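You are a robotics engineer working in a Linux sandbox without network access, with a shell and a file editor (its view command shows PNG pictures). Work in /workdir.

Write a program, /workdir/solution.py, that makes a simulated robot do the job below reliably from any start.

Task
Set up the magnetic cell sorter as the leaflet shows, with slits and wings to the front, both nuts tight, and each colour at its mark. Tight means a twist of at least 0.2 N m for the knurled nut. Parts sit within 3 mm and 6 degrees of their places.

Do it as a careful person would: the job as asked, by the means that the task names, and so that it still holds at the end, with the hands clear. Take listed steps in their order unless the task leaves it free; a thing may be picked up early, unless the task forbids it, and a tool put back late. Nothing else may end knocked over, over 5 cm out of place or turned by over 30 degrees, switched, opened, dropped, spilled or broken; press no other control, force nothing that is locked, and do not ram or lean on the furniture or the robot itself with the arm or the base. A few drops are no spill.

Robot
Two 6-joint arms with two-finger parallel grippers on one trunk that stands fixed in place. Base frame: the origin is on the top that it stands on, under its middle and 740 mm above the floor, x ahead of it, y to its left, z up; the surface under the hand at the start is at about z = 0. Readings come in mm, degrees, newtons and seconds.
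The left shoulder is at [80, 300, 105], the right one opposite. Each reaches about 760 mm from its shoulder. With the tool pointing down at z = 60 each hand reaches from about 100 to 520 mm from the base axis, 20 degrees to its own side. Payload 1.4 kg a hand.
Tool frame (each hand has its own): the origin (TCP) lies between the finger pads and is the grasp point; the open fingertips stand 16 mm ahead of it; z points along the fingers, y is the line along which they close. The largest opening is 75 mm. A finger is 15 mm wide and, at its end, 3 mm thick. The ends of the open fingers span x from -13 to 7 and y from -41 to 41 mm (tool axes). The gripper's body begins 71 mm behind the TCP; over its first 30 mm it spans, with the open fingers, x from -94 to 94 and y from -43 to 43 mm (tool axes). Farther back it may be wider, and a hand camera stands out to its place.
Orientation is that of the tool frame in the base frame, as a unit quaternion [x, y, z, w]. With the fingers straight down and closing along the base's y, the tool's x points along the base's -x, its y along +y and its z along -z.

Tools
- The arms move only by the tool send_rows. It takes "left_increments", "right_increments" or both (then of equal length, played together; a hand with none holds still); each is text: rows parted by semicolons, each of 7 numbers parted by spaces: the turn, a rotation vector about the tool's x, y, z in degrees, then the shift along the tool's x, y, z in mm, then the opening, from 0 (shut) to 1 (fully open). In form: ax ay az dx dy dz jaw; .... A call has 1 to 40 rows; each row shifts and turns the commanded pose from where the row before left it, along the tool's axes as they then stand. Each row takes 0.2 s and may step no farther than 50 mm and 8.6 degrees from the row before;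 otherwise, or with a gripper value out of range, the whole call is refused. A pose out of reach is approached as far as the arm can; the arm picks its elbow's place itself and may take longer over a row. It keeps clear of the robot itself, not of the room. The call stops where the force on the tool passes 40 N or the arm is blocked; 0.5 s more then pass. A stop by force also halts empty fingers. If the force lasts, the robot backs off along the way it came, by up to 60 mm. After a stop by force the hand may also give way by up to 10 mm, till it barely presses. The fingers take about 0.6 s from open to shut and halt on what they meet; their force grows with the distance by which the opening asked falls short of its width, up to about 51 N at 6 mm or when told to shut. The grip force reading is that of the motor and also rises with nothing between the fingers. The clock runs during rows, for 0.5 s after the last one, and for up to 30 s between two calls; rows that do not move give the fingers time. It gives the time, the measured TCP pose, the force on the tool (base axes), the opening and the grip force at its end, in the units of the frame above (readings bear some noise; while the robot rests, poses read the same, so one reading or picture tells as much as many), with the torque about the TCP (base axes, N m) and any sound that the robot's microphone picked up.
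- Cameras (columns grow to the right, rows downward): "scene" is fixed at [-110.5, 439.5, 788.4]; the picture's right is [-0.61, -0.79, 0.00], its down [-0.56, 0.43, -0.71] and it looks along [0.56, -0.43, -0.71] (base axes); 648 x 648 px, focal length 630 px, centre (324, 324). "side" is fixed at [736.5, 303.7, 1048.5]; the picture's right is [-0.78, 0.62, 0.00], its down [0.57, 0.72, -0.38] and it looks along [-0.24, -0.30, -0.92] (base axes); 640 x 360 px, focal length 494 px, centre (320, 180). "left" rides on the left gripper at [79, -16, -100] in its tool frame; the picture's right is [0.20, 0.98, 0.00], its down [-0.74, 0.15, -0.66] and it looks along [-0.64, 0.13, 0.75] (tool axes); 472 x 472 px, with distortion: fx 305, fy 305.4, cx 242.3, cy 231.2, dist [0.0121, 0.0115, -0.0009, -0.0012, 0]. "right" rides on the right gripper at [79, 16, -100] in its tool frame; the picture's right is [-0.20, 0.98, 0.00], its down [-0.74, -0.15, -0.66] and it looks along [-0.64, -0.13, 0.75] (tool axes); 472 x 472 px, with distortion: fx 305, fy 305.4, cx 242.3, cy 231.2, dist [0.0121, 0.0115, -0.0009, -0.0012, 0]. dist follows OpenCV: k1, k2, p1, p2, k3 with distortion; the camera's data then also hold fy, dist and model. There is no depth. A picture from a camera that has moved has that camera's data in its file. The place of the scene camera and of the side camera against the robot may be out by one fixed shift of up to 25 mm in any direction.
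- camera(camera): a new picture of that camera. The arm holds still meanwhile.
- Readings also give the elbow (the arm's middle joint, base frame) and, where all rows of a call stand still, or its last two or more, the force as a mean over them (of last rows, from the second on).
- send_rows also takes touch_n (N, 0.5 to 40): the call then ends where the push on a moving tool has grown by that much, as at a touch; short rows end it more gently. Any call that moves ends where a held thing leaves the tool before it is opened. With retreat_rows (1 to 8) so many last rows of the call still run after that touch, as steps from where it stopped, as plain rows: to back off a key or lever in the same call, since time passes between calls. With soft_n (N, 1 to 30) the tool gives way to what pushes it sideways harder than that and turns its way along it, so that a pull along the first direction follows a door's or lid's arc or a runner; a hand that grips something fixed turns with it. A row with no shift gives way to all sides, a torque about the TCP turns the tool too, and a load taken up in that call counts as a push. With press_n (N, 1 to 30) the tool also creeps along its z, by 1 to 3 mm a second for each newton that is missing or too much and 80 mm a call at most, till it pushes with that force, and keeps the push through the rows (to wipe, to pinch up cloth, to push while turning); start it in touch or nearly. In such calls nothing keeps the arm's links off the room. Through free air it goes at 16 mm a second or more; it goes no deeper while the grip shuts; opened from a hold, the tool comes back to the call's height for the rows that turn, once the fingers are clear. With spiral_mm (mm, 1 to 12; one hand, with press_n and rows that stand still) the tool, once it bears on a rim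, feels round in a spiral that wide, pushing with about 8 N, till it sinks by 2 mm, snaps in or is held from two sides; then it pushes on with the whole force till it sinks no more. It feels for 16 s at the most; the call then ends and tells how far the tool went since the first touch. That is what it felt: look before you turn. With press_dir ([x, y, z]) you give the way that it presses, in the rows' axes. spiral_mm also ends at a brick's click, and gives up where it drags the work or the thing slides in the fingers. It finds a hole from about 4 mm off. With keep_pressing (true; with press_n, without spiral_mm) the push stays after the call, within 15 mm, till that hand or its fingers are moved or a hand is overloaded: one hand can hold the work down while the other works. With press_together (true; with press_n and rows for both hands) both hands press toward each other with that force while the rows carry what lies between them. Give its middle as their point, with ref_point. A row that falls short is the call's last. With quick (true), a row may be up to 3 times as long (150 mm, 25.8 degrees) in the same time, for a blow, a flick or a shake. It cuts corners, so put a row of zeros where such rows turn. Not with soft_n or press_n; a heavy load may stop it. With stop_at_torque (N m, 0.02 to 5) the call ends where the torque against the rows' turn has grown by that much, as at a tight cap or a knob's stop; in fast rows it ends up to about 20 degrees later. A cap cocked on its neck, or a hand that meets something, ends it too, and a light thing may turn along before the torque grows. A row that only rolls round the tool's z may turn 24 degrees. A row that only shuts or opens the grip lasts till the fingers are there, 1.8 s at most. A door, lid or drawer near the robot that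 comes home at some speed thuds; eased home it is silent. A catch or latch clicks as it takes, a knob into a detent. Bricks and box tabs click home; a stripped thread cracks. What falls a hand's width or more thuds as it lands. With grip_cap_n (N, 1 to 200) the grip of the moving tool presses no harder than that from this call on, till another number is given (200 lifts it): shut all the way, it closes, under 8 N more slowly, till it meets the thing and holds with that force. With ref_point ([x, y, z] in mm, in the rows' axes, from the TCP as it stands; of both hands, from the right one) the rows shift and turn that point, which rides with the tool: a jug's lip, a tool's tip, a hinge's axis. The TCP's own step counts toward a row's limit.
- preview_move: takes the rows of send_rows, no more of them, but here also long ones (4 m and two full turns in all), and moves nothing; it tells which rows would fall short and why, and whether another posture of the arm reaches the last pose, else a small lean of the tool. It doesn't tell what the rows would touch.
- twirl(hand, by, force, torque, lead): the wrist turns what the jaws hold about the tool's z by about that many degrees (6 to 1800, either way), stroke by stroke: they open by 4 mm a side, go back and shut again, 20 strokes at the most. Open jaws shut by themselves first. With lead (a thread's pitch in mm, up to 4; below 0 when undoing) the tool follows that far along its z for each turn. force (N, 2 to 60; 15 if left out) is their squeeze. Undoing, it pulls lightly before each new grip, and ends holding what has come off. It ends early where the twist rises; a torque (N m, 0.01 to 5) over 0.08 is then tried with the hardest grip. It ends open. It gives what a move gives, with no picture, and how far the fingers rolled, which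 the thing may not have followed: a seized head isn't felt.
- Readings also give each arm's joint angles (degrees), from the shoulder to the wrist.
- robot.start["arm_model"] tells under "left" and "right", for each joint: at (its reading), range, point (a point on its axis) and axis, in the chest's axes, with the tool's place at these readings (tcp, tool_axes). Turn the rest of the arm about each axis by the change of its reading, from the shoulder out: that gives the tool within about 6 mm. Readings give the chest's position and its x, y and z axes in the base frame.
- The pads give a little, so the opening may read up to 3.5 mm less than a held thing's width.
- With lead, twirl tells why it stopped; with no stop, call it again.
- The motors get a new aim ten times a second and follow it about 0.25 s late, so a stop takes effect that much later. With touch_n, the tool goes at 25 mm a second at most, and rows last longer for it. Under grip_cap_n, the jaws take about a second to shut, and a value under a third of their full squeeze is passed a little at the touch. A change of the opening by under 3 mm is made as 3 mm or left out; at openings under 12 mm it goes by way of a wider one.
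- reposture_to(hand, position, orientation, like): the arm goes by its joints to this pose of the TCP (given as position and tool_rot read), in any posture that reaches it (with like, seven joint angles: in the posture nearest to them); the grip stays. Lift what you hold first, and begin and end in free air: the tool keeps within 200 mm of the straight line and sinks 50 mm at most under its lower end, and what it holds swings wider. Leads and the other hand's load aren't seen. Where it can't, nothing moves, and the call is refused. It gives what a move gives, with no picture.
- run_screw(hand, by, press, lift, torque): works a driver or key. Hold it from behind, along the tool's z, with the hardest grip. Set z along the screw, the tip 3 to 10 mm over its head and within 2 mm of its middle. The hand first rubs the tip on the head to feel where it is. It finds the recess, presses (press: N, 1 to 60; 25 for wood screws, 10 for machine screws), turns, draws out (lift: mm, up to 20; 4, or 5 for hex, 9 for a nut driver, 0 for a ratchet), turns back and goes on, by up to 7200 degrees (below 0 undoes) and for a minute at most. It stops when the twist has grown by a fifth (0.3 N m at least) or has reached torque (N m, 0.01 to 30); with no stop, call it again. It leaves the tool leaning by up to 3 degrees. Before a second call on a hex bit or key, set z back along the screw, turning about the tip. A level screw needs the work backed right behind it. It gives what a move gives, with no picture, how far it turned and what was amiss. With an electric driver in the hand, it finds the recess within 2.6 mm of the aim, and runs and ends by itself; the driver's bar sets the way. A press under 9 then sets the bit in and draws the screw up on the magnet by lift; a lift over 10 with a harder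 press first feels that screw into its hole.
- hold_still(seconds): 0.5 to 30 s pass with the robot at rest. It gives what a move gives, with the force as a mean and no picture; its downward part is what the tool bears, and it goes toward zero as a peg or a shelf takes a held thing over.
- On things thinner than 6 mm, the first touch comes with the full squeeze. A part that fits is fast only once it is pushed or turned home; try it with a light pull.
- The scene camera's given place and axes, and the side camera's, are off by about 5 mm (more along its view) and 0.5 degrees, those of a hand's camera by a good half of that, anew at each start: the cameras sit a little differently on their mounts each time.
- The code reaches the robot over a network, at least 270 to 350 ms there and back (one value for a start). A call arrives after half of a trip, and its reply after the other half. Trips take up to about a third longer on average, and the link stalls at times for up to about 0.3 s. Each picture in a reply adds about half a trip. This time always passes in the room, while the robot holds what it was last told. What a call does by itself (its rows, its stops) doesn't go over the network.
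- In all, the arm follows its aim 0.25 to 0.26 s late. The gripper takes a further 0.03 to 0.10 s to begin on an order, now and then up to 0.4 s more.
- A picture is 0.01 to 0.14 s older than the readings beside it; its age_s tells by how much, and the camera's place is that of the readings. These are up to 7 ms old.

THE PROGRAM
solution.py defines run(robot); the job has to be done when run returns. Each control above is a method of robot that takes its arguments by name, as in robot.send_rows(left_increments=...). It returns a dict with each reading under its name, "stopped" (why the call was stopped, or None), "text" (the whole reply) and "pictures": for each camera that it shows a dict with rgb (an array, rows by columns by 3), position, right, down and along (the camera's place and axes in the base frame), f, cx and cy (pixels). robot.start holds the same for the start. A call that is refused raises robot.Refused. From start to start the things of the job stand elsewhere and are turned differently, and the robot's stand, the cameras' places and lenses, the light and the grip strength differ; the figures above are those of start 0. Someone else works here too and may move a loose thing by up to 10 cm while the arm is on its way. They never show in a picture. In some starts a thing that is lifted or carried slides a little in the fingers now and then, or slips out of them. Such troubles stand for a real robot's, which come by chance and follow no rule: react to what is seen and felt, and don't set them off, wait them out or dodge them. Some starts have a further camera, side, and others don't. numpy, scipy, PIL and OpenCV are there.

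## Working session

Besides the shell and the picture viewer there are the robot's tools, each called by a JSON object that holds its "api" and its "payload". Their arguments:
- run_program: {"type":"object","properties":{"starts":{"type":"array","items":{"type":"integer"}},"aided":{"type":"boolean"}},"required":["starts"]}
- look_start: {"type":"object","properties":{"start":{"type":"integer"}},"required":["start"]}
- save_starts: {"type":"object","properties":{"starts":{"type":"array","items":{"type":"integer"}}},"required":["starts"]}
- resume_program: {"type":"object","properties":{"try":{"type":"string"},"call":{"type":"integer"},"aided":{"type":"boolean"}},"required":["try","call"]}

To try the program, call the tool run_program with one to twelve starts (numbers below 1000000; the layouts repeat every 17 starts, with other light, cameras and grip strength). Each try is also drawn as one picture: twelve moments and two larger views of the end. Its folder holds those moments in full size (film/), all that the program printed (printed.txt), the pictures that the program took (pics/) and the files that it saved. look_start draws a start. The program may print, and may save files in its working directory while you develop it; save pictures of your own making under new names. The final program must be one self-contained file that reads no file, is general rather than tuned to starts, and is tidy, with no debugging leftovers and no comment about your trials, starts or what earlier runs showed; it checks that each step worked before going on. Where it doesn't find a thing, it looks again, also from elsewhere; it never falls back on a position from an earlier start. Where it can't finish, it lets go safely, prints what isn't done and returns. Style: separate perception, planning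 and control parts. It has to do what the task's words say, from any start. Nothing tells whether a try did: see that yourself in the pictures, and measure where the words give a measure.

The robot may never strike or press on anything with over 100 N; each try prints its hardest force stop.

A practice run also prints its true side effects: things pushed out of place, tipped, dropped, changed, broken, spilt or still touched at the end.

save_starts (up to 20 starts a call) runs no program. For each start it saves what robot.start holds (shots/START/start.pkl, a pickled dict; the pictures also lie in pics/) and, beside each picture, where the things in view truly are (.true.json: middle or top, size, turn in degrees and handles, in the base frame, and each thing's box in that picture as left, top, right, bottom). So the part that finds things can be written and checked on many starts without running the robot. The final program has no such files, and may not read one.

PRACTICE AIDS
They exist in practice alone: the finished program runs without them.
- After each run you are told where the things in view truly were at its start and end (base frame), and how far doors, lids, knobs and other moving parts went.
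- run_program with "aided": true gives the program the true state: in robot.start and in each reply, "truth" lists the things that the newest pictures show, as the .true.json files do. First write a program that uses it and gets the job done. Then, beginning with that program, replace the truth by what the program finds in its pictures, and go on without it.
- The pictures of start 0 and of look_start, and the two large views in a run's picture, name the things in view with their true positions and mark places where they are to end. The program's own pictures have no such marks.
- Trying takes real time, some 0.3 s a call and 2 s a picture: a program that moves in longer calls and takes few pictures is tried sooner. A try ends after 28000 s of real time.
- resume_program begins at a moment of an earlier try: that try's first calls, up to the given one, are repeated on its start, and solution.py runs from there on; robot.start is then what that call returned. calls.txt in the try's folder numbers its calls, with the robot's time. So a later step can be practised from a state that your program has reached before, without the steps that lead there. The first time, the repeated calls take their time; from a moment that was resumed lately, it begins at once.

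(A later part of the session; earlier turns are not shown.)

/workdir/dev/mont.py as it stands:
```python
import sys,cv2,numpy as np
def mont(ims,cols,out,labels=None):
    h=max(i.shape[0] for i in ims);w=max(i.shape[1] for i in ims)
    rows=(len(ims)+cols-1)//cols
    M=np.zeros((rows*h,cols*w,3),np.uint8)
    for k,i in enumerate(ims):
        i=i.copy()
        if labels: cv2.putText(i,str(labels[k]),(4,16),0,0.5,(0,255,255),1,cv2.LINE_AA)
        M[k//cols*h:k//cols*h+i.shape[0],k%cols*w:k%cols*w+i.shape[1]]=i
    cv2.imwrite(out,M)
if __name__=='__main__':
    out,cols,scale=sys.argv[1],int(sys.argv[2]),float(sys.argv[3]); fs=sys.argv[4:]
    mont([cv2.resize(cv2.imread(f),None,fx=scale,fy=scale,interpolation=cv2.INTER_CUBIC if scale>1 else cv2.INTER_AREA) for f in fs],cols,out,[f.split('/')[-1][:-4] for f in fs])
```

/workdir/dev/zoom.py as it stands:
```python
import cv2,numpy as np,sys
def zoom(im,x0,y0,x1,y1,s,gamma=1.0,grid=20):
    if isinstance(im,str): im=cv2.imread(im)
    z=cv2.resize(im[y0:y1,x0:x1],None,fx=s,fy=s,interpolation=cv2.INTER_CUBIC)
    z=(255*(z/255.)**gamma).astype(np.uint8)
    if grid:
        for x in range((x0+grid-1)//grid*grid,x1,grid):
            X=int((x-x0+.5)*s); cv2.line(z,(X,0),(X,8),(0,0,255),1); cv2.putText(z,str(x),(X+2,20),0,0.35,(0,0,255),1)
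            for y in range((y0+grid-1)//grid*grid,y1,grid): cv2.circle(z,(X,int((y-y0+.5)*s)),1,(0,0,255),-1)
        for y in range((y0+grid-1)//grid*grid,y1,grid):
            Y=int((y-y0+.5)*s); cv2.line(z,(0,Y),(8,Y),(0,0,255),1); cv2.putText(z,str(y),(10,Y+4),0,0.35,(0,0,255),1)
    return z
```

```bash
cd /workdir; for f in 1 5 6 7 8 9 10; do echo "--- x$f"; cat dev/x$f.py; done; cat dev/off.py dev/plan.py dev/cache.py; cat dev/devlib.py; ls runs dev/cache
```

```text
--- x1
def run(robot):
    w,d=survey(robot);save(d,'s');print([t.name for t in w.things if not t.known],d.sag)
    h='left';a=w.arms[h];rng=np.random.default_rng(1)
    S=w.stand.pose();print(S[:3,3],yaw_of(S))
    T0=pose(tool_rot(-30,25),(400,230,200));d.opening[h]=30;go(d,h,T0)
    tip=inv(T0)[:3,:3]@(0,0,-60)
    for i in range(10):
        T=shifted(T0,rng.uniform(-8,8,3));d.line(h,[T]);m0=d.miss(h,T,tip);t=d.reply['time_s']
        ok=d.settle(h,T,tip,0.5,1.5,1.2,10);m1=d.miss(h,T,tip);n=d.reply['time_s']-t
        T=shifted(T,(0,0,-6));d.line(h,[T],d.CREEP);print(m0[:3],ok,'%.0f'%n,m1,'down',d.miss(h,T,tip)[:3])
    print(d.sag)
    posts=[apply(S,(x,POST_Y,85)) for x in (-POST_X,POST_X)];p=max(posts,key=lambda p:p[1])
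    az=np.degrees(np.arctan2(p[1]-300,p[0]-60));G=pose(tool_rot(az,42),p)
    pre=G@pose(p=(0,0,-50));d.opening[h]=45
    go(d,h,pre);print(look(d,h)[1]);d.line(h,[G]);d.settle(h,G);st(d,h,'at');d.jaws(h,0);st(d,h,'shut')
    for k in range(1,7):
        d.send(h,[shifted(d.aim[h],(0,0,4))]);st(d,h,'up')
    d.picture(h)
    d.send(h,[shifted(d.aim[h],(0,0,-24))])
    for k in range(8):
        d.send(h,[shifted(d.aim[h],(-4*(k+1)/2,5*(k+1)/2,0))]);st(d,h,'pull')
    d.relax(h);d.jaws(h,45);d.line(h,[a.pose()@pose(p=(0,0,-50))]);d.picture('scene')
--- x5
def run(robot):
    w,d=load(robot,'013_start13/bar');t=w.nuts[1];w.bar.put(w.stand,pose(p=(0,POST_Y-BAR_HOLE_Y,POST_SHOULDER)),(.3,.3,.1,.1,.1,.1))
    post=np.array([-POST_X,POST_Y,0]);goal=w.stand.pose()@pose(p=post+(0,0,POST_TOP))
    m=pick(d,t,goal,30,20);h=m.hand;a=w.arms[h];assert m.final
    at=lambda ang,z:w.stand.pose()@pose(axis_rot(2,ang),post+(0,0,z))@inv(t.local)
    hi,lo=arc(d,h,at,POST_TOP+8);print('arc',hi,lo,t.local)
    go(d,h,at(hi,POST_TOP+14),cargo(t));d.settle(h,at(hi,POST_TOP+12),across=2,height=2,tries=2);v,r=look(d,h);print(r);show(w,v,'n0')
    save(d,'nuthover');P=t.local[:3,3]
    d.line(h,[at(hi,POST_TOP+3)]);print(d.settle(h,at(hi,POST_TOP+3),P,.5,1.2,1.,8),d.miss(h,at(hi,POST_TOP+3),P));v,r=look(d,h);show(w,v,'n1')
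    for z in(-2,-6):
        d.line(h,[at(hi,POST_TOP+z)],3.);print(z,d.miss(h,at(hi,POST_TOP),P),d.lag(h));st(d,h)
    v,r=look(d,h);show(w,v,'n2');save(d,'nuton')
--- x6
def run(robot):
    w,d=load(robot,'014_start13/nuton');t=w.nuts[1];h='right';a=w.arms[h]
    for n in w.nuts: n.shape=nut_shape()
    post=np.array([-POST_X,POST_Y,0]);L=t.local.copy();P=L[:3,3]
    at=lambda ang,z:w.stand.pose()@pose(axis_rot(2,ang),post+(0,0,z))@inv(L)
    hi,lo=60,-66;zof=lambda:apply(inv(w.stand.pose())@a.pose(),P)-post
    z=zof()[2];print('z',zof())
    for k in range(8):
        d.force[h]=(np.array([0,0,-2.]),P)
        d.line(h,[at(x,z-1) for x in np.linspace(hi,lo,12)[1:]],30.);st(d,h,'turned');print('  z',zof(),d.miss(h,at(lo,z),P),d.lag(h))
        if k==0: save(d,'first');t.put(w.stand,pose(p=post+(0,0,zof()[2])),(.2,.2,1,.5,.5,.1))
        d.force[h]=(np.zeros(3),P);d.relax(h);d.jaws(h,38);t.loosen((0,0,1,0,0,0));v,r=look(d,h);print('  seen',r.get('nut'),untwist(t.local)-np.r_[post,0,0,0]);show(w,v,'s%d'%k)
        z=t.local[2,3];d.line(h,[at(x,z) for x in np.linspace(lo,hi,12)[1:]],42.);print('  back',d.miss(h,at(hi,z),P));d.jaws(h,0,25);st(d,h,'  shut');print('  z',zof())
    save(d,'eight')
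--- x7
def run(robot):
    w,d=load(robot,'015_start13/eight');t=w.nuts[1];h='right';a=w.arms[h]
    L=load(None,'014_start13/nuton')[0].nuts[1].local
    post=np.array([-POST_X,POST_Y,0]);P=L[:3,3]
    at=lambda ang,z:w.stand.pose()@pose(axis_rot(2,ang),post+(0,0,z))@inv(L)
    hi,lo=60,-66;zof=lambda:apply(inv(w.stand.pose())@a.pose(),P)-post
    z=t.local[2,3];n=0;cap=20
    for k in range(14):
        d.line(h,[at(x,z-.4) for x in np.linspace(hi,lo,12)[1:]],42.);r=d.reply;print(k,cap,'F',r[h+'_wrist_force'],'M',r[h+'_torque'],'miss',d.miss(h,at(lo,z),P),'lag',d.lag(h),r['stopped'],[l for l in r['text'].split('\n') if 'sound' in l or 'crack' in l])
        if r[h+'_torque'][2]>.2: n+=1;cap=[20,14,30,30][n]
        d.relax(h);d.jaws(h,38);t.loosen((0,0,1,0,0,0));v,r=look(d,h);print('  seen',r.get('nut'),round(t.local[2,3],2),round(yaw_of(w.stand.pose()),1))
        if n==3: break
        z=t.local[2,3];d.line(h,[at(x,z) for x in np.linspace(lo,hi,12)[1:]],42.);d.jaws(h,0,cap)
    d.line(h,[shifted(a.pose(),(0,0,25))]);save(d,'tight');show(w,v,'tight')
--- x8
def run(robot):
    w,d=load(robot,'016_start13/tight');t=w.nuts[1];h='right';a=w.arms[h]
    L=load(None,'014_start13/nuton')[0].nuts[1].local
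    post=np.array([-POST_X,POST_Y,0]);P=L[:3,3];print('sag',d.sag[h],d.force[h])
    at=lambda ang,z:w.stand.pose()@pose(axis_rot(2,ang),post+(0,0,z))@inv(L)
    hi,lo=60,-66;z=142.
    print(d.joints(h,np.array([at(x,z) for x in np.linspace(lo,hi,7)])))
    d.line(h,[at(lo,z)]);print('down',d.miss(h,at(lo,z),P),d.short)
    for k in range(3):
        d.line(h,[at(x,z) for x in np.linspace(lo,hi,12)[1:]],42.);print('back',d.miss(h,at(hi,z),P),'short',d.short,'lag',d.lag(h))
        d.line(h,[at(x,z) for x in np.linspace(hi,lo,12)[1:]],42.);print('fore',d.miss(h,at(lo,z),P),'short',d.short,'lag',d.lag(h))
    for k in range(2):
        d.line(h,[at(x,z) for x in np.linspace(lo,20,8)[1:]],42.);print(d.settle(h,at(20,z),P,1.,1.,2.),d.miss(h,at(20,z),P));d.jaws(h,0,200);st(d,h)
        for x in(16,12,8,4,0,-5,-10,-20):
            d.line(h,[at(x,z)],20.);r=d.reply;print(x,'F',r[h+'_wrist_force'],'M',r[h+'_torque'],'miss',d.miss(h,at(x,z),P),'lag',d.lag(h),r['stopped'] or '')
        d.relax(h);d.jaws(h,38);t.loosen((0,0,1,0,0,0));v,r=look(d,h);print('  seen',r.get('nut'),round(t.local[2,3],2),round(yaw_of(w.stand.pose()),1))
        d.line(h,[at(x,z) for x in np.linspace(-20,lo,5)[1:]],42.)
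    d.line(h,[shifted(a.pose(),(0,0,25))]);save(d,'tight')
--- x9
def run(robot):
    w,d=load(robot,'017_start13/tight');t=w.columns[0];w.nuts[1].put(w.stand,pose(p=(-POST_X,POST_Y,142)),(.2,.2,.2,.1,.1,.1))
    goal=w.stand.pose()@pose(p=(slot_x(1),SEAT_Y,142-44))
    m=pick(d,t,goal,52,52);h=m.hand;a=w.arms[h];assert m.final;print(t.local)
    tool,v=hover(d,t,m,goal,54);show(w,v,'c0');print(d.miss(h,tool(54)));save(d,'colhover')
    o=HANDS[h=='left'];b=w.arms[o];tip=t.pose()[:3,3]+(0,0,20);best=[]
    for hd in range(-120,60,10):
        for tl in(50,60,70,80):
            for D in(150,200):
                C=tool_rot(hd,tl)@b.mount[:3,:3];T=pose(C,tip-D*C[:,2])@inv(b.mount);q=d.joints(o,T)
                if b.kin.room(q)>5 and Room.clearance(R if best else (R:=Room(w)),o,q,75)>15: best.append((D-tl,hd,T))
    print(len(best));d.opening[o]=75
    if best: go(d,o,min(best,key=lambda r:r[0])[2]);v,r=look(d,o);show(w,v,'c1');print(r)
    print(tryin(d,h,t,tool,46,-1,.6,1.));v,r=look(d,h);show(w,v,'c2');v,r=look(d,o);show(w,v,'c3');save(d,'colin')
--- x10
def run(robot):
    w,d=load(robot,'018_start13/colin')
    for c in w.columns: c.shape=column_shape()
    park(d,'left');release(d,w.columns[0],'right',w.stand)
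    for t,i in zip(w.columns[1:],(3,2,0)):
        goal=w.stand.pose()@pose(p=(slot_x(i),SEAT_Y,97))
        m=pick(d,t,goal,52,52);h=m.hand
        tool,v=hover(d,t,m,goal,54);print(tryin(d,h,t,tool,48,-1,.8,1.2));release(d,t,h,w.stand)
    save(d,'cols')
    for t in w.strainers:
        goal=w.stand.pose()@pose(p=(slot_x(w.stand.shape.order.index(t.colour)),SEAT_Y,191-11.3))
        m=pick(d,t,goal,30,20);h=m.hand;print(m.final)
        tool,v=hover(d,t,m,goal,22);show(w,v,'h'+t.colour);print(tryin(d,h,t,tool,14,-1,.7,1.2));show(w,release(d,t,h,w.stand),'r'+t.colour)
    save(d,'all')
exec(open('/workdir/dev/common.py').read())
_draw=draw
exec(open('/workdir/dev/kit.py').read())
draw=_draw
exec(open('/workdir/dev/plan.py').read())
def mapped(s):
    w=U_(open(f'/workdir/dev/cache/w{s}.pkl','rb')).load()
    for t in w.things: t.seated,t.misses=False,0
    return w
def plan_img(w,k=0.5,extra=(),arms=False):
    im=np.full((520,620,3),235,np.uint8);px=lambda p:(int(270-p[1]*k),int(470-p[0]*k))
    for sy in (300,-300):
        cv2.circle(im,px((60,sy)),12,(0,0,0),1)
        for r,c in((460,(200,200,200)),(660,(170,170,255))): cv2.circle(im,px((60,sy)),int(r*k),c,1)
    cv2.polylines(im,[np.array([px(p) for p in w.ground])],True,(0,160,0),1)
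    tb=w.table[ConvexHull(w.table[:,:2]).vertices];cv2.polylines(im,[np.array([px(p) for p in tb])],True,(160,160,0),1)
    col={'stand':(60,60,60),'rack':(0,0,220),'bar':(160,40,130),'tube':(0,150,0),'column':(200,120,0),'strainer':(0,160,255),'nut':(0,90,130),'leaflet':(200,220,220)}
    def poly(shape,T,c,fill=True):
        P=cv2.convexHull(np.array([px(p) for p in apply(T,shape.corners)]))
        cv2.fillConvexPoly(im,P,c) if fill else cv2.polylines(im,[P],True,c,1)
        if shape.corners[:,0].max()>105 and shape.corners[:,0].max()<120:
            y=shape.corners[:,1].min();cv2.line(im,px(apply(T,(-100,y,0))),px(apply(T,(100,y,0))),(0,255,255),2 if fill else 1)
    for t in w.known(): poly(t.shape,t.pose(),col.get(t.kind,(255,255,255)))
    for shape,T,c in extra: poly(shape,T,c,False)
    return im
exec(open('/workdir/dev/common.py').read())
os.makedirs('/workdir/dev/cache',exist_ok=True)
for run in sys.argv[1:]:
    w,V=calibrated(run)
    for v in V: v.picture._slopes=v.picture._hsv=None; v.picture.rgb=v.picture.rgb.astype(np.float16)
    pickle.dump((w,V),open(f'/workdir/dev/cache/{run}.pkl','wb'))
    print(run,*[untwist(inv(a.stated_mount)@a.mount) for a in w.arms.values()])
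import pickle, os, time
np.set_printoptions(precision=2,suppress=True,linewidth=200)
def reading(r,h): return pose(Rot.from_quat(r[h+'_tool_rot']).as_matrix(), r[h+'_position'])
def joints(r,h): return np.array(r[h+'_joint angles'])[[0,1,3,4,5,6]]
def rows_path(A,path,jaw,step=40,ang=8):
    out=[];P=A
    for B in path:
        A=P
        n=max(1,int(np.ceil(max(np.linalg.norm(A[:3,3]-B[:3,3])/step,np.linalg.norm(rotvec(inv(A)@B))/ang))))
        for i in range(1,n+1):
            Q=blend(A,B,i/n);D=inv(P)@Q;P=Q
            out.append(' '.join('%.3f'%v for v in [*rotvec(D),*D[:3,3],jaw]))
    return out
class Dev:
    def __init__(s,robot):
        s.robot=robot; s.r=robot.start; s.log=[]; s.cmd={h:reading(robot.start,h) for h in HANDS}; s.kin={h:Kinematics(h) for h in HANDS}
        s.jaw={h:1.0 for h in HANDS}; s.moves=[]; s.verbose=True
    def go(s,h,T,jaw=None,step=40,ang=8,**kw):
        if jaw is not None: s.jaw[h]=jaw
        path=T if isinstance(T,list) else [T]; T=path[-1]
        rows=rows_path(s.cmd[h],path,s.jaw[h],step,ang)
        for i in range(0,len(rows),40):
            r=s.robot.send_rows(**{h+'_increments':';'.join(rows[i:i+40])},**kw)
            if r['stopped']: break
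        s.cmd[h]=T; s.r=r; M=reading(r,h); s.moves.append((h,T,{k:v for k,v in r.items() if k!='pictures'}))
        if s.verbose or r['stopped']: print(h,'t',r['time_s'],'at',M[:3,3],'err',M[:3,3]-T[:3,3],rotvec(inv(T)@M),'F',r[h+'_wrist_force'],r[h+'_torque'],'w',r[h+'_gripper_width'],r[h+'_grip_force'],r['stopped'])
        return r
    def jgo(s,h,T,**kw):
        k=s.kin[h]; a=k.inverse(s.cmd[h])[0]; b=k.inverse(T)[0]; n=int(np.abs(a-b).max()/6)+1
        return s.go(h,[k.forward(a+(b-a)*i/n) for i in range(1,n+1)],**kw)
    def cam(s,c,tag=None):
        r=s.robot.camera(camera=c)
        s.log.append(dict(cam=c,pic=r['pictures'][c],state={k:v for k,v in s.r.items() if k!='pictures'},cmd=dict(s.cmd),tag=tag,truth=r.get('truth'),nmove=len(s.moves))); return r
    def save(s): pickle.dump(dict(log=s.log,moves=s.moves,start=s.robot.start),open('log.pkl','wb'))
def cam_mount(h):
    s=-1 if h=='left' else 1
    r=np.array([-0.203*s,0.979,0]);a=np.array([-0.643,-0.133*s,0.754]);a=unit(a);r=unit(r-a*(r@a))
    return pose(np.stack([r,np.cross(a,r),a],1),(79,16*s,-100))
dev/cache:
004_start3.pkl
004_start8.pkl
005_start8.pkl
007_start0.pkl
007_start1.pkl
007_start10.pkl
007_start13.pkl
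007_start2.pkl
007_start3.pkl
007_start4.pkl
007_start5.pkl
007_start6.pkl
007_start7.pkl
007_start8.pkl
007_start9.pkl
m_007_start0.pkl
m_007_start1.pkl
m_007_start10.pkl
m_007_start13.pkl
m_007_start2.pkl
m_007_start3.pkl
m_007_start4.pkl
m_007_start5.pkl
m_007_start6.pkl
m_007_start7.pkl
m_007_start8.pkl
m_007_start9.pkl
w0.pkl
w1.pkl
w10.pkl
w13.pkl
w2.pkl
w3.pkl
w4.pkl
w5.pkl
w6.pkl
w7.pkl
w8.pkl
w9.pkl

runs:
002_start3
003_start3
004_start3
004_start8
005_start8
006_start14
007_start0
007_start1
007_start10
007_start13
007_start2
007_start3
007_start4
007_start5
007_start6
007_start7
007_start8
007_start9
008_start0
009_start13
010_start13
011_start13
012_start13
013_start13
014_start13
015_start13
016_start13
017_start13
018_start13
019_start13
```

View /workdir/start0/pics/000_scene.png

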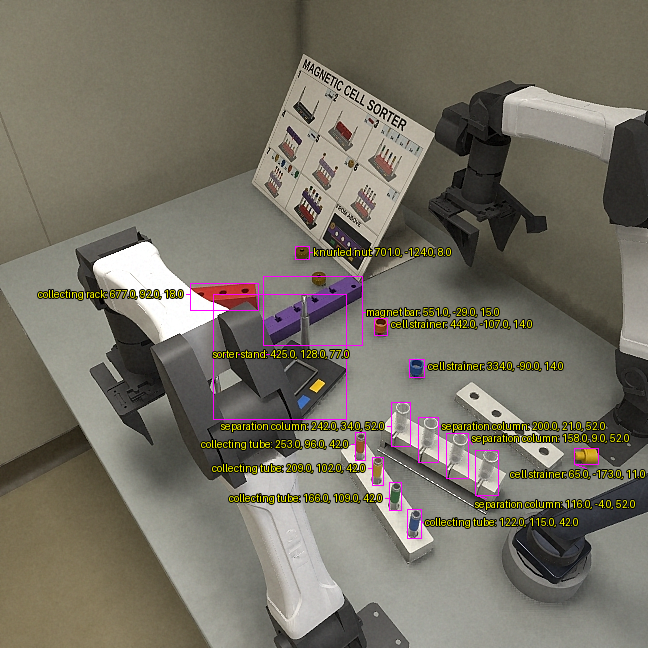

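```bash
cd /workdir; cat runs/008_start0/printed.txt | cut -c1-220 | tail -40; echo; cat runs/015_start13/printed.txt | cut -c1-200 | head -30; echo; cat runs/016_start13/printed.txt | cut -c1-220; cat runs/017_start13/printed.txt | cut -c1-200
```

```text
saved s t 63.5
[] {'left': array([ 0.16,  0.14, -0.07,  0.2 ,  0.08,  0.36]), 'right': array([ 0.11,  0.1 , -0.09, -0.08,  0.22,  0.37])}
[435.09 129.78   0.14] -72.56965331072868
[2.02 1.79 2.76] True 2 [ 0.24 -0.25  0.63 -0.23  0.09 -0.79] down [ 0.96 -1.06 -0.59]
[ 1.43 -0.63  0.19] False 10 [ 0.41 -0.6  -0.46 -0.07 -0.14 -0.16] down [ 1.34 -0.57 -0.46]
[ 0.52  0.47 -1.4 ] True 1 [-0.04 -0.16  0.22 -0.36 -0.32  0.31] down [1.26 0.28 2.11]
[ 1.12 -0.45  0.39] False 10 [ 0.71 -0.08  0.76  0.02 -0.27  0.28] down [ 1.78 -0.45  0.66]
[ 2.05 -2.1   0.68] False 10 [ 0.58 -0.11  0.03  0.3   0.2   0.7 ] down [0.51 0.08 0.08]
[ 0.86 -0.71  0.94] True 8 [-0.17  0.46  0.23  0.36 -0.41 -0.76] down [-0.75 -0.5  -0.01]
[0.22 0.44 0.61] True 0 [ 0.22  0.44  0.61 -0.07 -0.31  0.24] down [-0.74  0.35 -1.29]
[ 0.07  0.24 -0.35] True 0 [ 0.07  0.24 -0.35  0.14 -0.04  0.  ] down [ 1.5  -0.57  1.4 ]
[2.11 0.49 0.68] True 2 [-0.31  0.18  0.13 -0.41  0.45  0.84] down [ 0.66 -0.86  0.58]
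[-0.21 -1.23  0.96] True 4 [ 0.34 -0.28  1.01  0.19 -0.4  -0.64] down [ 1.78 -1.23 -0.04]
{'left': array([ 0.11,  0.05, -0.13,  0.17,  0.1 ,  0.15]), 'right': array([ 0.11,  0.1 , -0.09, -0.08,  0.22,  0.37])}
{'stand': True, 'bar': True, 'rack': True, 'nut': True}
at t166 [415.57 226.14  84.85] F [-1.6, 0.1, -0.3] M [0.01, 0.0, -0.03] w 44.7 0.0
shut t167 [416.05 226.49  85.15] F [0.3, 0.0, 0.5] M [-0.08, 0.13, 0.02] w 13.8 51.2
up t168 [415.78 226.59  85.16] F [1.3, -0.5, -1.9] M [-0.03, -0.01, 0.02] w 13.8 51.2
up t170 [415.77 226.84  85.14] F [-1.2, -0.3, -6.8] M [-0.11, -0.22, 0.08] w 13.8 50.9
up t170 [415.52 226.86  85.17] F [1.9, -1.0, -9.0] M [-0.07, -0.11, 0.04] w 13.8 50.7
up t172 [413.   227.19  85.43] F [1.2, -0.1, -10.5] M [0.03, -0.18, 0.05] w 13.8 51.4
up t173 [411.09 227.52  85.78] F [-2.7, -1.4, -11.4] M [0.09, -0.21, 0.23] w 13.8 50.9
up t174 [407.19 228.12  85.77] F [-0.3, -0.5, -11.2] M [0.0, -0.21, 0.11] w 13.8 51.2
pull t176 [407.11 227.37  84.44] F [0.5, -2.4, 3.5] M [0.15, 0.21, 0.22] w 13.8 51.2
pull t177 [407.02 227.56  84.49] F [1.4, -3.5, 1.7] M [0.28, 0.09, 0.23] w 13.8 50.6
pull t178 [406.64 228.71  84.88] F [5.4, -6.0, -0.9] M [0.39, 0.12, 0.24] w 13.8 50.7
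pull t180 [406.13 229.37  85.01] F [9.0, -9.1, -4.4] M [0.5, 0.06, 0.11] w 13.9 50.4
pull t181 [398.63 238.41  85.01] F [9.5, -11.5, -4.6] M [0.77, 0.01, 0.17] w 13.9 50.5
pull t182 [388.4  249.83  84.96] F [9.3, -11.3, 0.6] M [0.49, -0.34, -0.07] w 13.9 50.9
pull t183 [373.07 270.87  84.95] F [9.7, -9.6, 0.1] M [0.52, -0.23, -0.02] w 13.9 50.1
pull t184 [357.56 291.75  84.52] F [10.7, -8.3, -1.9] M [0.45, -0.19, -0.05] w 13.9 51.0

z [  0.45   0.93 152.2 ]
turned t434 [ 256.3 -150.1  168.7] F [-1.4, -4.0, -3.9] M [0.3, -0.18, 0.09] w 25.2 53.5
  z [ -0.12  -0.64 149.  ] [ 0.19  0.63  3.2   0.01 -0.41  0.29] [ 0.4   0.41 -0.9   0.72  0.59  0.28]
saved first t 434.5
  seen True [ -0.32  -0.23 148.35   0.06  -0.29  -0.  ]
  back [ 0.03  1.48  0.03  0.03  0.15 -0.12]
  shut t444 [ 261.26 -157.06  168.14] F [-4.4, -0.5, -0.9] M [0.03, -0.06, 0.04] w 25.6 26.3
  z [  0.53  -1.26 148.47]
turned t451 [ 255.8  -150.04  167.54] F [-0.1, -3.1, 0.1] M [0.02, 0.04, -0.01] w 25.6 25.5
  z [ -0.4   -0.48 147.89] [ 0.45  0.43  0.46 -0.07  0.12 -0.36] [ 0.24  0.98 -0.72  0.63  0.45  0.78]
  seen True [ -0.47  -0.19 148.11   0.02  -0.3   -0.  ]
  back [-0.18 -0.44 -0.29  0.01 -0.01  0.11]
  shut t460 [ 260.9  -155.51  168.38] F [-4.4, -1.3, -0.8] M [-0.02, -0.06, -0.13] w 25.6 25.9
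  z [  0.02   0.38 148.73]
turned t466 [ 257.4  -150.68  167.6 ] F [-1.2, -2.7, 1.0] M [0.09, -0.11, 0.1] w 25.6 26.0
  z [  1.36  -1.01 147.98] [-1.24  1.15  0.13  0.19  0.4  -0.08] [ 0.07  0.8  -0.54  0.61  0.04  0.55]
  seen True [ -0.57  -0.11 147.53   0.04  -0.29  -0.  ]
  back [ 0.53  0.3  -0.57  0.18 -0.08 -0.23]
  shut t476 [ 260.8  -156.01  168.05] F [-1.3, 0.2, 0.5] M [-0.06, -0.05, -0.02] w 26.0 27.1
  z [ -0.01  -0.18 148.39]
turned t482 [ 256.9  -150.27  167.01] F [-1.1, -4.0, 0.3] M [0.18, -0.09, 0.09] w 26.0 26.0
  z [  0.69  -0.71 147.37] [-0.61  0.78  0.16  0.33 -0.01 -0.02] [ 0.05  0.43 -0.18  0.22  0.2   0.43]
  seen True [ -0.64  -0.05 147.25   0.04  -0.3   -0.  ]
  back [ 0.79 -1.23 -1.47  0.01  0.04 -0.12]
  shut t492 [ 260.62 -154.61  168.04] F [-2.3, -0.2, 0.0] M [-0.03, -0.05, -0.03] w 26.0 26.3
  z [ -0.42   1.16 148.37]
turned t498 [ 257.9  -150.84  167.25] F [0.7, -4.0, -0.1] M [0.12, -0.05, 0.06] w 26.0 25.7
  z [  1.87  -1.18 147.63] [-1.73  1.37 -0.38  0.34  0.37  0.33] [ 0.1   0.52 -0.19  0.28 -0.09  0.16]
  seen True [ -0.74   0.02 146.81   0.06  -0.28  -0.  ]
  back [ 0.42 -0.77 -1.44  0.01  0.14  0.16]

0 20 F [-0.2, -4.4, -4.5] M [0.17, -0.08, 0.1] miss [-2.65  1.49 -2.32  0.85  0.72  0.18] lag [-0.15  0.26  0.26 -0.08 -0.71  0.17] None []
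  seen True 145.3 -6.3
1 20 F [-1.1, -5.1, -4.5] M [0.19, -0.09, 0.09] miss [-2.93  1.54 -3.24  1.05  0.67  0.34] lag [-0.22 -0.02  0.7  -0.47 -0.9  -0.1 ] None []
  seen True 144.78 -6.3
2 20 F [1.0, -4.2, -0.3] M [0.09, -0.04, 0.1] miss [-3.54  2.22 -2.91  0.79  0.95  0.13] lag [ 0.    0.47  0.18  0.15 -0.85  0.37] None []
  seen True 144.46 -6.3
3 20 F [0.4, -2.9, -1.4] M [0.05, -0.05, 0.09] miss [-3.72  2.06 -2.51  1.12  0.88  0.21] lag [-0.09  0.11  0.38 -0.12 -1.07  0.15] None []
  seen True 144.0 -6.3
4 20 F [0.3, -4.1, -4.4] M [-0.03, 0.06, 0.1] miss [-3.3   1.96 -2.12  0.88  0.82  0.17] lag [-0.07  0.31  0.14  0.13 -0.84  0.25] None []
  seen True 143.52 -6.3
5 20 F [-1.2, -3.8, -4.3] M [0.13, -0.14, 0.02] miss [-2.86  1.75 -2.22  1.13  0.39  0.25] lag [-0.08 -0.15  0.61 -0.4  -0.74  0.13] None []
  seen True 143.1 -6.3
6 20 F [0.6, -3.4, -1.7] M [0.21, -0.02, 0.08] miss [-3.    1.77 -2.69  0.94  0.55  0.19] lag [-0.03  0.08  0.51 -0.23 -0.69  0.25] None []
  seen True 142.7 -6.3
7 20 F [0.5, -1.9, -0.7] M [0.07, -0.04, 0.09] miss [-3.37  2.07 -3.14  0.99  1.02 -0.07] lag [-0.19  0.41  0.26  0.06 -1.03  0.41] None []
  seen True 142.38 -6.3
8 20 F [-1.1, -5.1, 0.0] M [0.25, -0.09, 0.1] miss [-2.69  1.51 -3.47  1.06  0.53  0.22] lag [-0.18 -0.06  0.81 -0.56 -0.78  0.07] None []
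  seen True 141.91 -6.3
9 20 F [2.8, -4.5, -0.7] M [0.04, -0.07, 0.09] miss [-14.24   7.13  -8.97   2.42   4.03   0.75] lag [ 0.29  0.36  0.99  0.49 -4.24  0.28] None []
  seen True 141.72 -6.3
10 20 F [0.5, -0.6, -2.5] M [-0.01, -0.12, -0.03] miss [-15.52 -10.59  -7.2   -0.26   4.38 -57.27] lag [-0.27 -0.13  0.25  0.13 -0.16 -0.21] stopped in row 11 (right hand): the held thing left the tool; the commanded pos
  seen True 141.47 -6.3
11 20 F [-1.4, -3.0, -4.1] M [-0.02, 0.01, 0.11] miss [-0.72  0.75  0.25  1.06 -0.12 -1.04] lag [-0.01  0.1  -0.09  0.21 -0.15  1.31] None []
  seen True 141.47 -6.2
12 20 F [-0.3, -2.9, -2.0] M [-0.03, 0.06, 0.17] miss [-0.79  0.49  0.87  0.76  0.09 -0.53] lag [-0.24  0.28 -0.39  0.45 -0.16  0.72] None []
  seen True 141.44 -6.2
13 20 F [0.3, -2.5, -2.4] M [-0.06, 0.07, 0.16] miss [-0.79  0.82  0.36  1.01  0.12 -1.09] lag [-0.3   0.31 -0.33  0.44 -0.28  1.28] None []
  seen True 141.45 -6.2
saved tight t 763.5
sag [ 0.27  0.13 -0.25 -0.13  0.16  0.21] (array([0., 0., 0.]), array([ 4.42,  0.  , 19.4 ]))
[[ 44.21  -8.99 104.21  77.39 112.84  69.69]
 [ 42.59 -13.86 108.57  69.22 107.74  46.17]
 [ 39.88 -17.2  111.53  63.71  99.46  23.28]
 [ 36.5  -18.42 112.65  61.68  89.35   1.  ]
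 [ 33.1  -17.34 111.76  63.39  79.17 -21.31]
 [ 30.34 -14.11 108.97  68.68  70.7  -44.33]
 [ 28.66  -9.27 104.72  76.81  65.35 -68.13]]
down [  -5.21   -2.67  -12.09   -0.27   -2.09 -126.11] [ 14.92  -2.71   5.07  -3.04  46.84 137.3 ]
back [-0.24 -3.48 -9.17 -0.98  1.17 -0.14] short [-0.19  0.7   1.33 -0.41  0.32 -0.32] lag [-0.44  1.35  0.78  0.11 -0.16 -0.72]
fore [-1.65  1.13 -8.23 -0.16  1.03 -0.34] short [-0.2   0.54  1.29 -0.75 -0.62  0.41] lag [ 0.05  1.19  0.74 -0.23 -0.14  0.81]
back [-0.29 -0.99 -8.09 -0.05  1.22  0.43] short [-0.36  0.75  1.22 -0.43 -0.62 -0.95] lag [-0.61  1.4   0.67  0.09 -1.1  -1.35]
fore [-1.27  0.31 -8.1  -0.04  1.35 -0.47] short [-0.65  0.62  1.15 -0.65 -0.97  0.12] lag [-0.4   1.27  0.6  -0.13 -0.49  0.52]
back [-0.13 -1.22 -8.09 -0.41  1.36  0.38] short [-0.23  1.04  0.93 -0.18 -0.36 -0.81] lag [-0.48  1.69  0.38  0.34 -0.84 -1.21]
fore [-1.33  0.29 -8.11 -0.07  1.24 -0.46] short [-0.56  0.56  1.22 -0.69 -0.87  0.19] lag [-0.31  1.21  0.67 -0.17 -0.39  0.59]
False [-0.6  -0.96 -7.4   1.11 -0.62 -0.16]
 t809 [ 258.77 -154.12  169.2 ] F [-2.0, -3.5, 9.5] M [0.07, -0.05, -0.03] w 0.0 7.5
16 F [0.6, -1.3, 11.7] M [-0.01, 0.14, 0.12] miss [-0.83 -0.76 -7.52 -0.77  1.49  0.11] lag [-0.2   0.51  1.09 -0.44  0.12  0.09] 
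12 F [-3.4, -4.6, 12.2] M [0.09, -0.07, 0.09] miss [-0.81 -0.62 -6.39 -0.37  1.14 -0.3 ] lag [ 0.02  1.27  1.36 -0.78  0.2   0.59] 
8 F [-2.6, -5.0, 13.3] M [0.04, 0.04, 0.08] miss [-0.36 -0.65 -6.89 -0.33  0.95 -0.2 ] lag [-0.01  1.19  1.59 -1.07  0.2   0.44] 
4 F [-1.1, -3.5, 15.3] M [-0.01, 0.16, 0.09] miss [-0.38 -0.71 -7.08 -0.3   1.01 -0.64] lag [-0.    1.17  1.58 -1.08  0.34  0.88] 
0 F [-1.0, -2.6, 14.7] M [-0.04, 0.1, 0.17] miss [-0.46 -0.64 -7.04 -0.36  0.86 -0.37] lag [ 0.09  1.09  1.68 -1.16  0.37  0.67] 
-5 F [-2.5, -3.2, 13.7] M [0.01, 0.05, 0.11] miss [-0.58 -0.69 -6.94 -0.12  1.08 -0.73] lag [-0.13  1.11  1.6  -1.06  0.13  0.93] 
-10 F [-2.8, -4.3, 10.5] M [0.1, -0.11, 0.14] miss [-0.81 -0.65 -6.82  0.1   1.32 -0.52] lag [-0.41  1.12  1.54 -0.99 -0.38  0.63] 
-20 F [-3.1, -4.1, 10.3] M [0.05, -0.02, 0.11] miss [-0.98 -0.44 -6.12 -0.28  1.35 -0.29] lag [-0.16  1.43  1.12  0.46 -0.16  0.53] 
  seen True 141.45 -6.2
False [ 0.49 -0.6   1.84 -0.07  1.17  0.15]
 t841 [ 258.1  -155.4   159.44] F [2.1, 1.4, 0.8] M [-0.04, 0.16, -0.01] w 25.6 54.4
16 F [-1.8, -2.5, -0.3] M [-0.04, -0.2, 0.27] miss [-0.63  0.64  2.69  0.58  0.29 -2.06] lag [-0.19  0.39 -0.88  0.65  0.7   2.5 ] 
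12 F [2.9, 0.3, 0.5] M [-0.07, -0.01, 0.34] miss [-0.61  0.55  2.44  0.66  0.21 -2.38] lag [ 0.11 -0.92 -0.54 -0.41  0.84  2.86] 
8 F [5.3, 0.4, 3.9] M [-0.01, 0.3, 0.42] miss [-1.05 -0.14  2.25  0.54  0.37 -1.78] lag [ 0.09 -0.85 -0.4  -0.12  0.57  2.15] 
4 F [4.4, 0.2, -1.1] M [0.01, 0.22, 0.33] miss [-1.44 -0.24  1.99  0.59  0.3  -2.33] lag [ 0.21 -1.05 -0.68  0.63  0.86  2.76] 
0 F [4.1, 0.3, 0.9] M [-0.22, 0.16, 0.39] miss [-1.85 -0.4   2.08  0.58  0.36 -2.81] lag [ 0.31 -1.03 -0.44  0.92  1.09  3.29] 
-5 F [3.7, -1.4, -1.9] M [0.1, 0.33, 0.57] miss [-2.09 -0.19  2.12  0.89  0.4  -2.86] lag [ 0.17 -1.13 -0.67  0.98  0.8   3.32] 
-10 F [4.5, 0.1, -0.9] M [-0.2, 0.19, 0.6] miss [-2.39 -0.32  2.23  0.83  0.54 -3.67] lag [ 0.3  -0.93 -0.92  1.33  1.17  4.19] 
-20 F [0.9, -4.3, 0.9] M [0.03, 0.07, 0.8] miss [-2.61 -0.26  2.73  1.48  0.3  -4.47] lag [ 0.13 -0.01 -0.66  1.3   1.02  5.06] 
  seen True 141.46 -6.2
saved tight t 863.9
```

```bash
cd /workdir; cat runs/012_start13/printed.txt | cut -c1-200 | head -70; cat runs/013_start13/printed.txt | cut -c1-200 | head -30; cat dev/common.py
```

```text
rack right cost 9.6 q [ 69. -22. 142.  60.  89. -89.] [ 25.  10. 113.  59.  89.  31.]
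 seen False
refound [145.3  -95.53  -0.  ]
rack right cost 9.5 q [ 62.  -8. 132.  56.  89. -87.] [ 25.  10. 113.  59.  89.  32.]
 seen True
 miss [ 0.02  0.33  0.7   0.09 -0.13  0.16]
 shut t101 [ 202.23 -130.48   34.87] F [-0.9, -0.3, 2.7] M [-0.09, 0.05, -0.08] w 37.6 54.0
 grip shift [0.   0.67 0.  ] [-0.26  0.    0.05]
 up t103 [ 202.03 -131.51   71.36] F [-1.2, 0.1, -4.9] M [-0.03, -0.14, -0.01] w 37.6 53.9
 short [ 0.06 -0.67 -0.08  0.01 -0.07  0.06]
 seen True [-1.25  0.13 -0.29 -0.37 -0.33  0.08]
 hover {'stand': True, 'rack': True, 'spare holder': True, 'yellow strainer': True, 'nut': True} [ 0.   -0.06  0.13  0.   -0.09  0.01]
  try False [-0.22 -0.48 -2.36] -> [0.34 0.39 0.87] [-1.8, 0.1, 0.5]
  end [ 0.09  0.63 -1.17  0.15 -0.12 -0.03] [-0.1, 0.6, 2.1] [0.02, -0.13, -0.02]
 after True [ 0.35 -1.9  10.79  1.22 -0.21  0.25]
saved rack t 135.6
green tube right cost 5.1 q [-53.   3. 115.  62.  92.  -0.] [ 24.   9. 107.  65.  89.  30.]
 seen True
 miss [-0.49  0.17  0.71  0.12 -0.29  0.42]
 shut t149 [ 199.66 -489.31   68.3 ] F [0.5, 0.4, 0.0] M [0.01, -0.03, -0.01] w 10.8 21.1
 grip shift [ 0.   -0.22  0.  ] [ 0.59  0.   -0.01]
 up t152 [ 200.75 -490.63  113.55] F [0.7, 0.5, -1.9] M [-0.04, -0.01, 0.04] w 10.8 21.0
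 short [-0.1  -0.27  0.31  0.05  0.05 -0.05]
 seen True [ 0.17  0.01 -0.09  0.16 -0.27  0.  ]
 hover {'stand': True, 'rack': True, 'column holder': True, 'spare holder': True, 'green tube': True, 'green strainer': True, 'yellow strainer': True, 'nut': True, 'leaflet': True} [ 0.19  0.07  0.05 
  try True [ 0.02  0.22 -0.93] -> [-0.36  0.35 -0.64] [-0.2, -0.3, 1.2]
  end [-0.72  0.36 -0.66  0.15 -0.15 -0.01] [0.6, -0.2, 1.4] [-0.04, 0.08, 0.05]
 after True [-60.08  -1.97  18.43   0.49  -0.25 165.29]
orange tube right cost 5.4 q [-48. -24. 136.  62.  94.  20.] [ 24.   9. 105.  58.  88.   0.]
 seen True
 miss [-0.12  0.72 -1.02  0.01 -0.06 -0.06]
 shut t182 [ 165.17 -407.9    68.2 ] F [0.5, -0.6, 0.5] M [0.01, 0.0, 0.0] w 11.2 21.6
 grip shift [ 0.   -0.38  0.  ] [ 0.3   0.   -0.04]
 up t185 [ 165.84 -407.95  113.71] F [-1.3, 0.2, -2.6] M [-0.02, -0.04, 0.04] w 11.2 22.1
 short [-0.18  0.06  0.11  0.03  0.03 -0.07]
 seen True [-0.34 -0.28  0.08 -0.05  0.16 -0.  ]
 hover {'stand': True, 'rack': True, 'green tube': True, 'orange tube': True, 'green strainer': True, 'blue strainer': True, 'nut': True, 'leaflet': True} [-0.04 -0.12 -0.12 -0.1  -0.07 -0.  ]
  try True [-0.32 -0.26 -0.71] -> [ 0.35  0.79 -0.47] [-2.7, -0.6, 0.4]
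  end [-0.06  0.96 -1.33  0.11  0.04  0.02] [0.3, 0.0, 2.0] [-0.04, 0.09, 0.0]
 after True [ -19.84   -1.92   16.62   -0.93    0.   -149.87]
blue tube right cost 6.1 q [-56.   5. 112.  56.  91.  -3.] [17. 16. 97. 65. 95. 68.]
 seen True
 miss [ 0.49 -0.31 -0.48 -0.03 -0.04 -0.07]
 shut t215 [ 214.29 -528.91   64.62] F [1.1, -0.1, 1.6] M [0.01, 0.07, 0.02] w 10.8 20.4
 grip shift [ 0.   -0.13  0.  ] [ 0.02  0.   -0.  ]
 up t218 [ 213.22 -528.45  108.81] F [0.1, -0.5, -2.1] M [-0.06, -0.01, 0.01] w 10.8 20.9
 short [-0.16 -0.19  0.14 -0.35  0.01 -0.01]
 seen True [-0.18 -0.1  -0.07  0.02  0.18 -0.  ]
 hover {'stand': True, 'rack': True, 'column holder': True, 'spare holder': True, 'green tube': True, 'orange tube': True, 'blue tube': True, 'column': True} [ 0.19 -0.06 -0.08  0.01 -0.28 -0.  ]
  try True [-0.17 -0.1  -0.64] -> [ 0.54 -0.25 -0.9 ] [-0.4, -1.0, 1.6]
  end [ 0.79  0.33 -1.11  0.09  0.08  0.05] [2.6, 0.8, 1.2] [-0.02, 0.06, -0.06]
 after True [ 18.89  -0.78  19.12   0.53  -0.6  120.12]
yellow tube right cost 7.9 q [-88. -10. 137.  63.  64.  67.] [ -1.  18. 106.  54.  60.  96.]
 seen True
 miss [ 0.4  -0.46 -0.11 -0.51  0.14  0.03]
 shut t248 [ 180.07 -449.26   66.82] F [0.1, 1.0, -0.2] M [0.02, 0.0, 0.0] w 11.2 20.8
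 grip shift [-0.   -0.35  0.  ] [0.34 0.   0.2 ]
 up t250 [ 180.27 -450.3   111.99] F [-0.5, -0.2, -2.1] M [-0.03, -0.01, 0.03] w 11.2 21.1
 short [ 0.04 -0.11  0.19  0.08  0.16  0.05]
 seen True [-0.08 -0.21  0.12  0.98  0.19  0.  ]
 hover {'stand': True, 'rack': True, 'green tube': True, 'blue tube': True, 'yellow tube': True, 'blue strainer': True, 'nut': True} [-0.07  0.09  0.09  0.23  0.21 -0.  ]
  try True [ 0.41 -0.15 -0.91] -> [-0.8   0.18 -2.23] [-0.3, -0.5, 1.2]
  end [ 0.35 -1.5  -2.13 -0.87 -0.23  0.08] [0.4, 0.2, 1.2] [0.06, 0.06, -0.1]
 after True [ 58.76  -1.31  21.77   0.17  -2.24 179.83]
saved tubes t 271.3
bar left cost 18.1 q [ 23.  25. 119.  63.  59.  46.] [  77.   41.   64.   60.  127. -114.]
 seen True
 miss [0.04 0.09 0.11 0.03 0.24 0.05]
 shut t282 [207.1  115.84  19.9 ] F [0.5, 0.6, 3.6] M [0.3, -0.33, -0.08] w 36.0 54.0
 grip shift [-0.   -0.37  0.  ] [0.24 0.   0.2 ]
bar left cost 4.4 q [ 61.  -3. 131.  52.  97.  91.] [ 74.  20. 105.  48.  86. -25.]
 seen True
 miss [ 0.19 -0.21 -0.91 -0.31 -0.2   0.16]
 shut t287 [158.03  87.42  21.78] F [-1.4, 1.4, -0.6] M [-0.11, -0.11, 0.04] w 36.0 54.2
 grip shift [0.   0.23 0.  ] [-0.23  0.    0.19]
 up t290 [157.38  90.79  56.49] F [-0.4, -0.5, -9.0] M [-0.07, 0.01, 0.0] w 36.0 54.2
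 short [ 0.06 -0.58 -0.46  0.12  0.02  0.02]
 seen True [ 0.69 -0.3   0.87  0.16  0.2  -0.08]
 short [-0.01 -0.7  -0.83  0.14  0.13  0.02] [-0.15 -0.15 -0.48  0.04  0.12 -0.18]
 laid [-1.09  1.4   0.04  0.13 -0.02 -0.21]
 after True [-209.1   129.35    2.1    -0.3    -1.92   86.56]
bar right cost 4.6 q [ 69.  -3. 132.  27.  84. -10.] [ 26.  -0. 105.  56. 101.  30.]
 seen False
refound [161.83 -24.42   0.  ]
bar right cost 4.7 q [ 68.  -7. 138.  20.  83. -10.] [ 28.  -4. 109.  51. 106.  31.]
 seen True
 miss [ 0.25  0.75  0.23  0.15 -0.11 -0.22]
 shut t336 [162.14 -27.57  21.22] F [-0.4, 0.5, -0.7] M [0.13, 0.05, 0.0] w 36.0 54.2
 grip shift [ 0.   -0.59  0.  ] [ 0.06 -0.   -0.22]
 up t339 [160.84 -31.88  51.76] F [-0.2, 0.6, -8.2] M [0.06, -0.02, -0.02] w 36.0 54.0
 short [ 0.11 -0.96 -0.71  0.35  0.04  0.19]
 seen True [ 0.09  0.19  0.17 -0.44 -0.17 -0.08]
 hover {'stand': True, 'bar': True, 'yellow strainer': True, 'leaflet': True} [ 0.03  0.   -0.02 -0.03  0.01  0.01]
[ 0.02 -0.34 -0.51 -0.07 -0.03  0.24] [ 0.45 -0.69  1.89 -0.1  -0.05 -0.  ]
saved barhover t 346.1
  try True [-0.08  0.45  0.9 ] -> [0.5  0.57 1.38] [5.0, 2.0, -2.1]
  end [ 0.14  0.4  -3.09 -0.06  0.14  0.05] [2.5, 1.7, 0.5] [0.02, 0.51, 0.02]
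 after True [ -3.13  -0.24 111.97  -0.63   0.38  -0.04]
saved bar t 364.5
import sys,pickle,json,os,glob
for f in sorted(glob.glob('/workdir/src/[a-y]_*.py')): exec(compile(open(f).read(),f,'exec'))
import time
np.set_printoptions(precision=2,suppress=True,linewidth=200)
sys.path.insert(0,'/workdir/dev')
from mont import mont
from zoom import zoom
from layouts import things as true_things
def reading(r,h): return pose(Rot.from_quat(r[h+'_tool_rot']).as_matrix(), r[h+'_position'])
FLAT=lambda s,a:(s,s,0.1,0.05,0.05,a)
def load_run(run):
    """world + views replayed from a Dev log"""
    L=pickle.load(open(f'/workdir/runs/{run}/log.pkl','rb'))
    if isinstance(L,list) or 'start' not in L:
        L=dict(L) if isinstance(L,dict) else dict(log=L); L['start']=pickle.load(open(f"/workdir/shots/{run.split('start')[1]}/start.pkl",'rb'))
    w=World(L['start']);V=[w.view(n,d) for n,d in L['start']['pictures'].items()];k=0
    for e in L['log']:
        for h,T,r in (L['moves'][k:e['nmove']] if 'nmove' in e else [(h,None,e['state']) for h in HANDS]):
            a=w.arms[h];q=a.kin.inverse(read_pose(r,h))[0];a.moved(q,a.side_after([q]));a.width=r[h+'_gripper_width']
        k=e.get('nmove',0);V.append(w.view(e['cam'],e['pic']))
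    return w,V
def truth_init(w,s,sig=0.6):
    T=json.load(open(glob.glob(f'/workdir/shots/{s}/pics/*scene.true.json')[0]))['things']
    pool={'sorter stand':[w.stand],'collecting rack':[w.rack],'magnet bar':[w.bar],'collecting tube':list(w.tubes),'separation column':list(w.columns),'cell strainer':list(w.strainers),'knurled nut':list(w.nuts)}
    for t in T:
        o=pool[t['name']].pop(0)
        if t['tilt']: continue
        P=flat_pose(*t['centre'][:2],t['yaw'],t['foot_top_z'][0])
        if o.kind=='column': P=P@pose(p=(0,5,0))
        o.put(None,P,(sig,sig,0.3 if o.kind in('tube','column') else .05,.05,.05,.4))
    c=np.array([t.pose()[:3,3] for t in w.tubes]).mean(0);w.tube_holder.put(None,flat_pose(*c[:2],yaw_of(w.tubes[0].pose())),FLAT(.6,.4))
    c=np.array([t.pose()[:3,3] for t in w.columns]).mean(0);w.column_holder.put(None,flat_pose(*c[:2],yaw_of(w.columns[0].pose())),FLAT(.6,.4))
def draw(w,v,s=2,crop=None,gamma=0.8,things=None,flip=False):
    w.recall(v);p=v.picture;im=np.clip(p.rgb[...,::-1],0,255).astype(np.uint8)
    x0,y0,x1,y1=crop or (0,0,*p.size);z=zoom(im,x0,y0,x1,y1,s,gamma,0);sc=w.screens(v)
    for t in things or w.known():
        A=inv(v.T)@t.pose();eye=inv(A)[:3,3];P=t.shape.outline(eye)[:,:3];X=apply(A,P)
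        if not len(P): continue
        ok=w.clear(p,sc,X,t)&~t.shape.hides(eye,P,-.4)
        for u in p.project(X[ok]): cv2.circle(z,tuple(((u-(x0,y0)+.5)*s*16-8).astype(int)),12,(255,255,0) if t.kind!='column' else (255,0,255),-1,cv2.LINE_AA,4)
    return z[::-1,::-1].copy() if flip else z
def calibrated(run,reps=3):
    w,V=load_run(run);truth_init(w,run.split('start')[1])
    for rep in range(reps):
        for c in w.cameras.values(): c.forget()
        for v in V:
            w.recall(v)
            for t in [w.stand,w.bar,w.rack]+w.strainers+w.nuts[:1]+w.tubes:
                if not t.known: continue
                f=w.fit(v,t,w.screens(v));big=t.shape.ball()[1]>60
                if f.count>(25 if big else 6) and f.quality>.6 and f.surprise<20 and (rep or big): w.accept(v,t,f)
            v.final=v.T
    return w,V
NAMES={'stand':'sorter stand','rack':'collecting rack','bar':'magnet bar','tube':'collecting tube','column':'separation column','strainer':'cell strainer','nut':'knurled nut'}
def gauge(w,T):
    a,b=[],[]
    for t in [w.stand,w.bar,w.rack]+w.strainers+w.tubes:
        C=[x for x in T if x['name']==NAMES[t.kind]]
        if t.known and C:
            c=apply(t.pose(),t.shape.ball()[0]*(0,0,1))[:2];x=min(C,key=lambda x:np.linalg.norm(c-x['centre'][:2]))
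            if np.linalg.norm(c-x['centre'][:2])<20: a.append(c);b.append(x['centre'][:2])
    if len(a)<3: return np.eye(4)
    a,b=np.array(a),np.array(b);A,B=a-a.mean(0),b-b.mean(0);y=np.degrees(np.arctan2((A[:,0]*B[:,1]-A[:,1]*B[:,0]).sum(),(A*B).sum()))
    return flat_pose(*b.mean(0),y)@flat_pose(*-a.mean(0),0)
def compare(w,T):
    out=[];G=gauge(w,T)
    for t in w.things:
        if not t.known: out.append('%s MISSING'%t.name);continue
        if t.kind not in NAMES: continue
        P=G@t.pose();h={'stand':77,'rack':18,'bar':15,'tube':37.5,'column':46.5,'strainer':14,'nut':8}[t.kind]
        c=apply(P,(0,-5*(t.kind=='column'),h));C=[x for x in T if x['name']==NAMES[t.kind]]
        if t.kind in('tube','strainer') and len(C)==4: C=[C[COLOURS.index(t.colour)]]
        if not C: continue
        x=min(C,key=lambda x:np.linalg.norm(c-x['centre']));e=c-x['centre']
        if t.kind=='nut' and np.linalg.norm(e)>20 and len(C)==1: out.append('nut2(%.0f,%.0f%s)'%(*c[:2],' LYING' if P[2,2]<.7 else ''));continue
        dy=wrap(yaw_of(P)-x['yaw']) if t.kind in('stand','bar','column') else wrap(2*(yaw_of(P)-x['yaw']))/2 if t.kind=='rack' else 0
        bad=np.linalg.norm(e)>3 or abs(dy)>2 or (P[2,2]<.7)!=(x['tilt']>45)
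        if bad or P[2,2]<.7: out.append('%s%s(%.1f,%.1f,%.1f;%.1f)'%('BAD ' if bad else '',t.name,*e,dy))
    return ' '.join(out)
```

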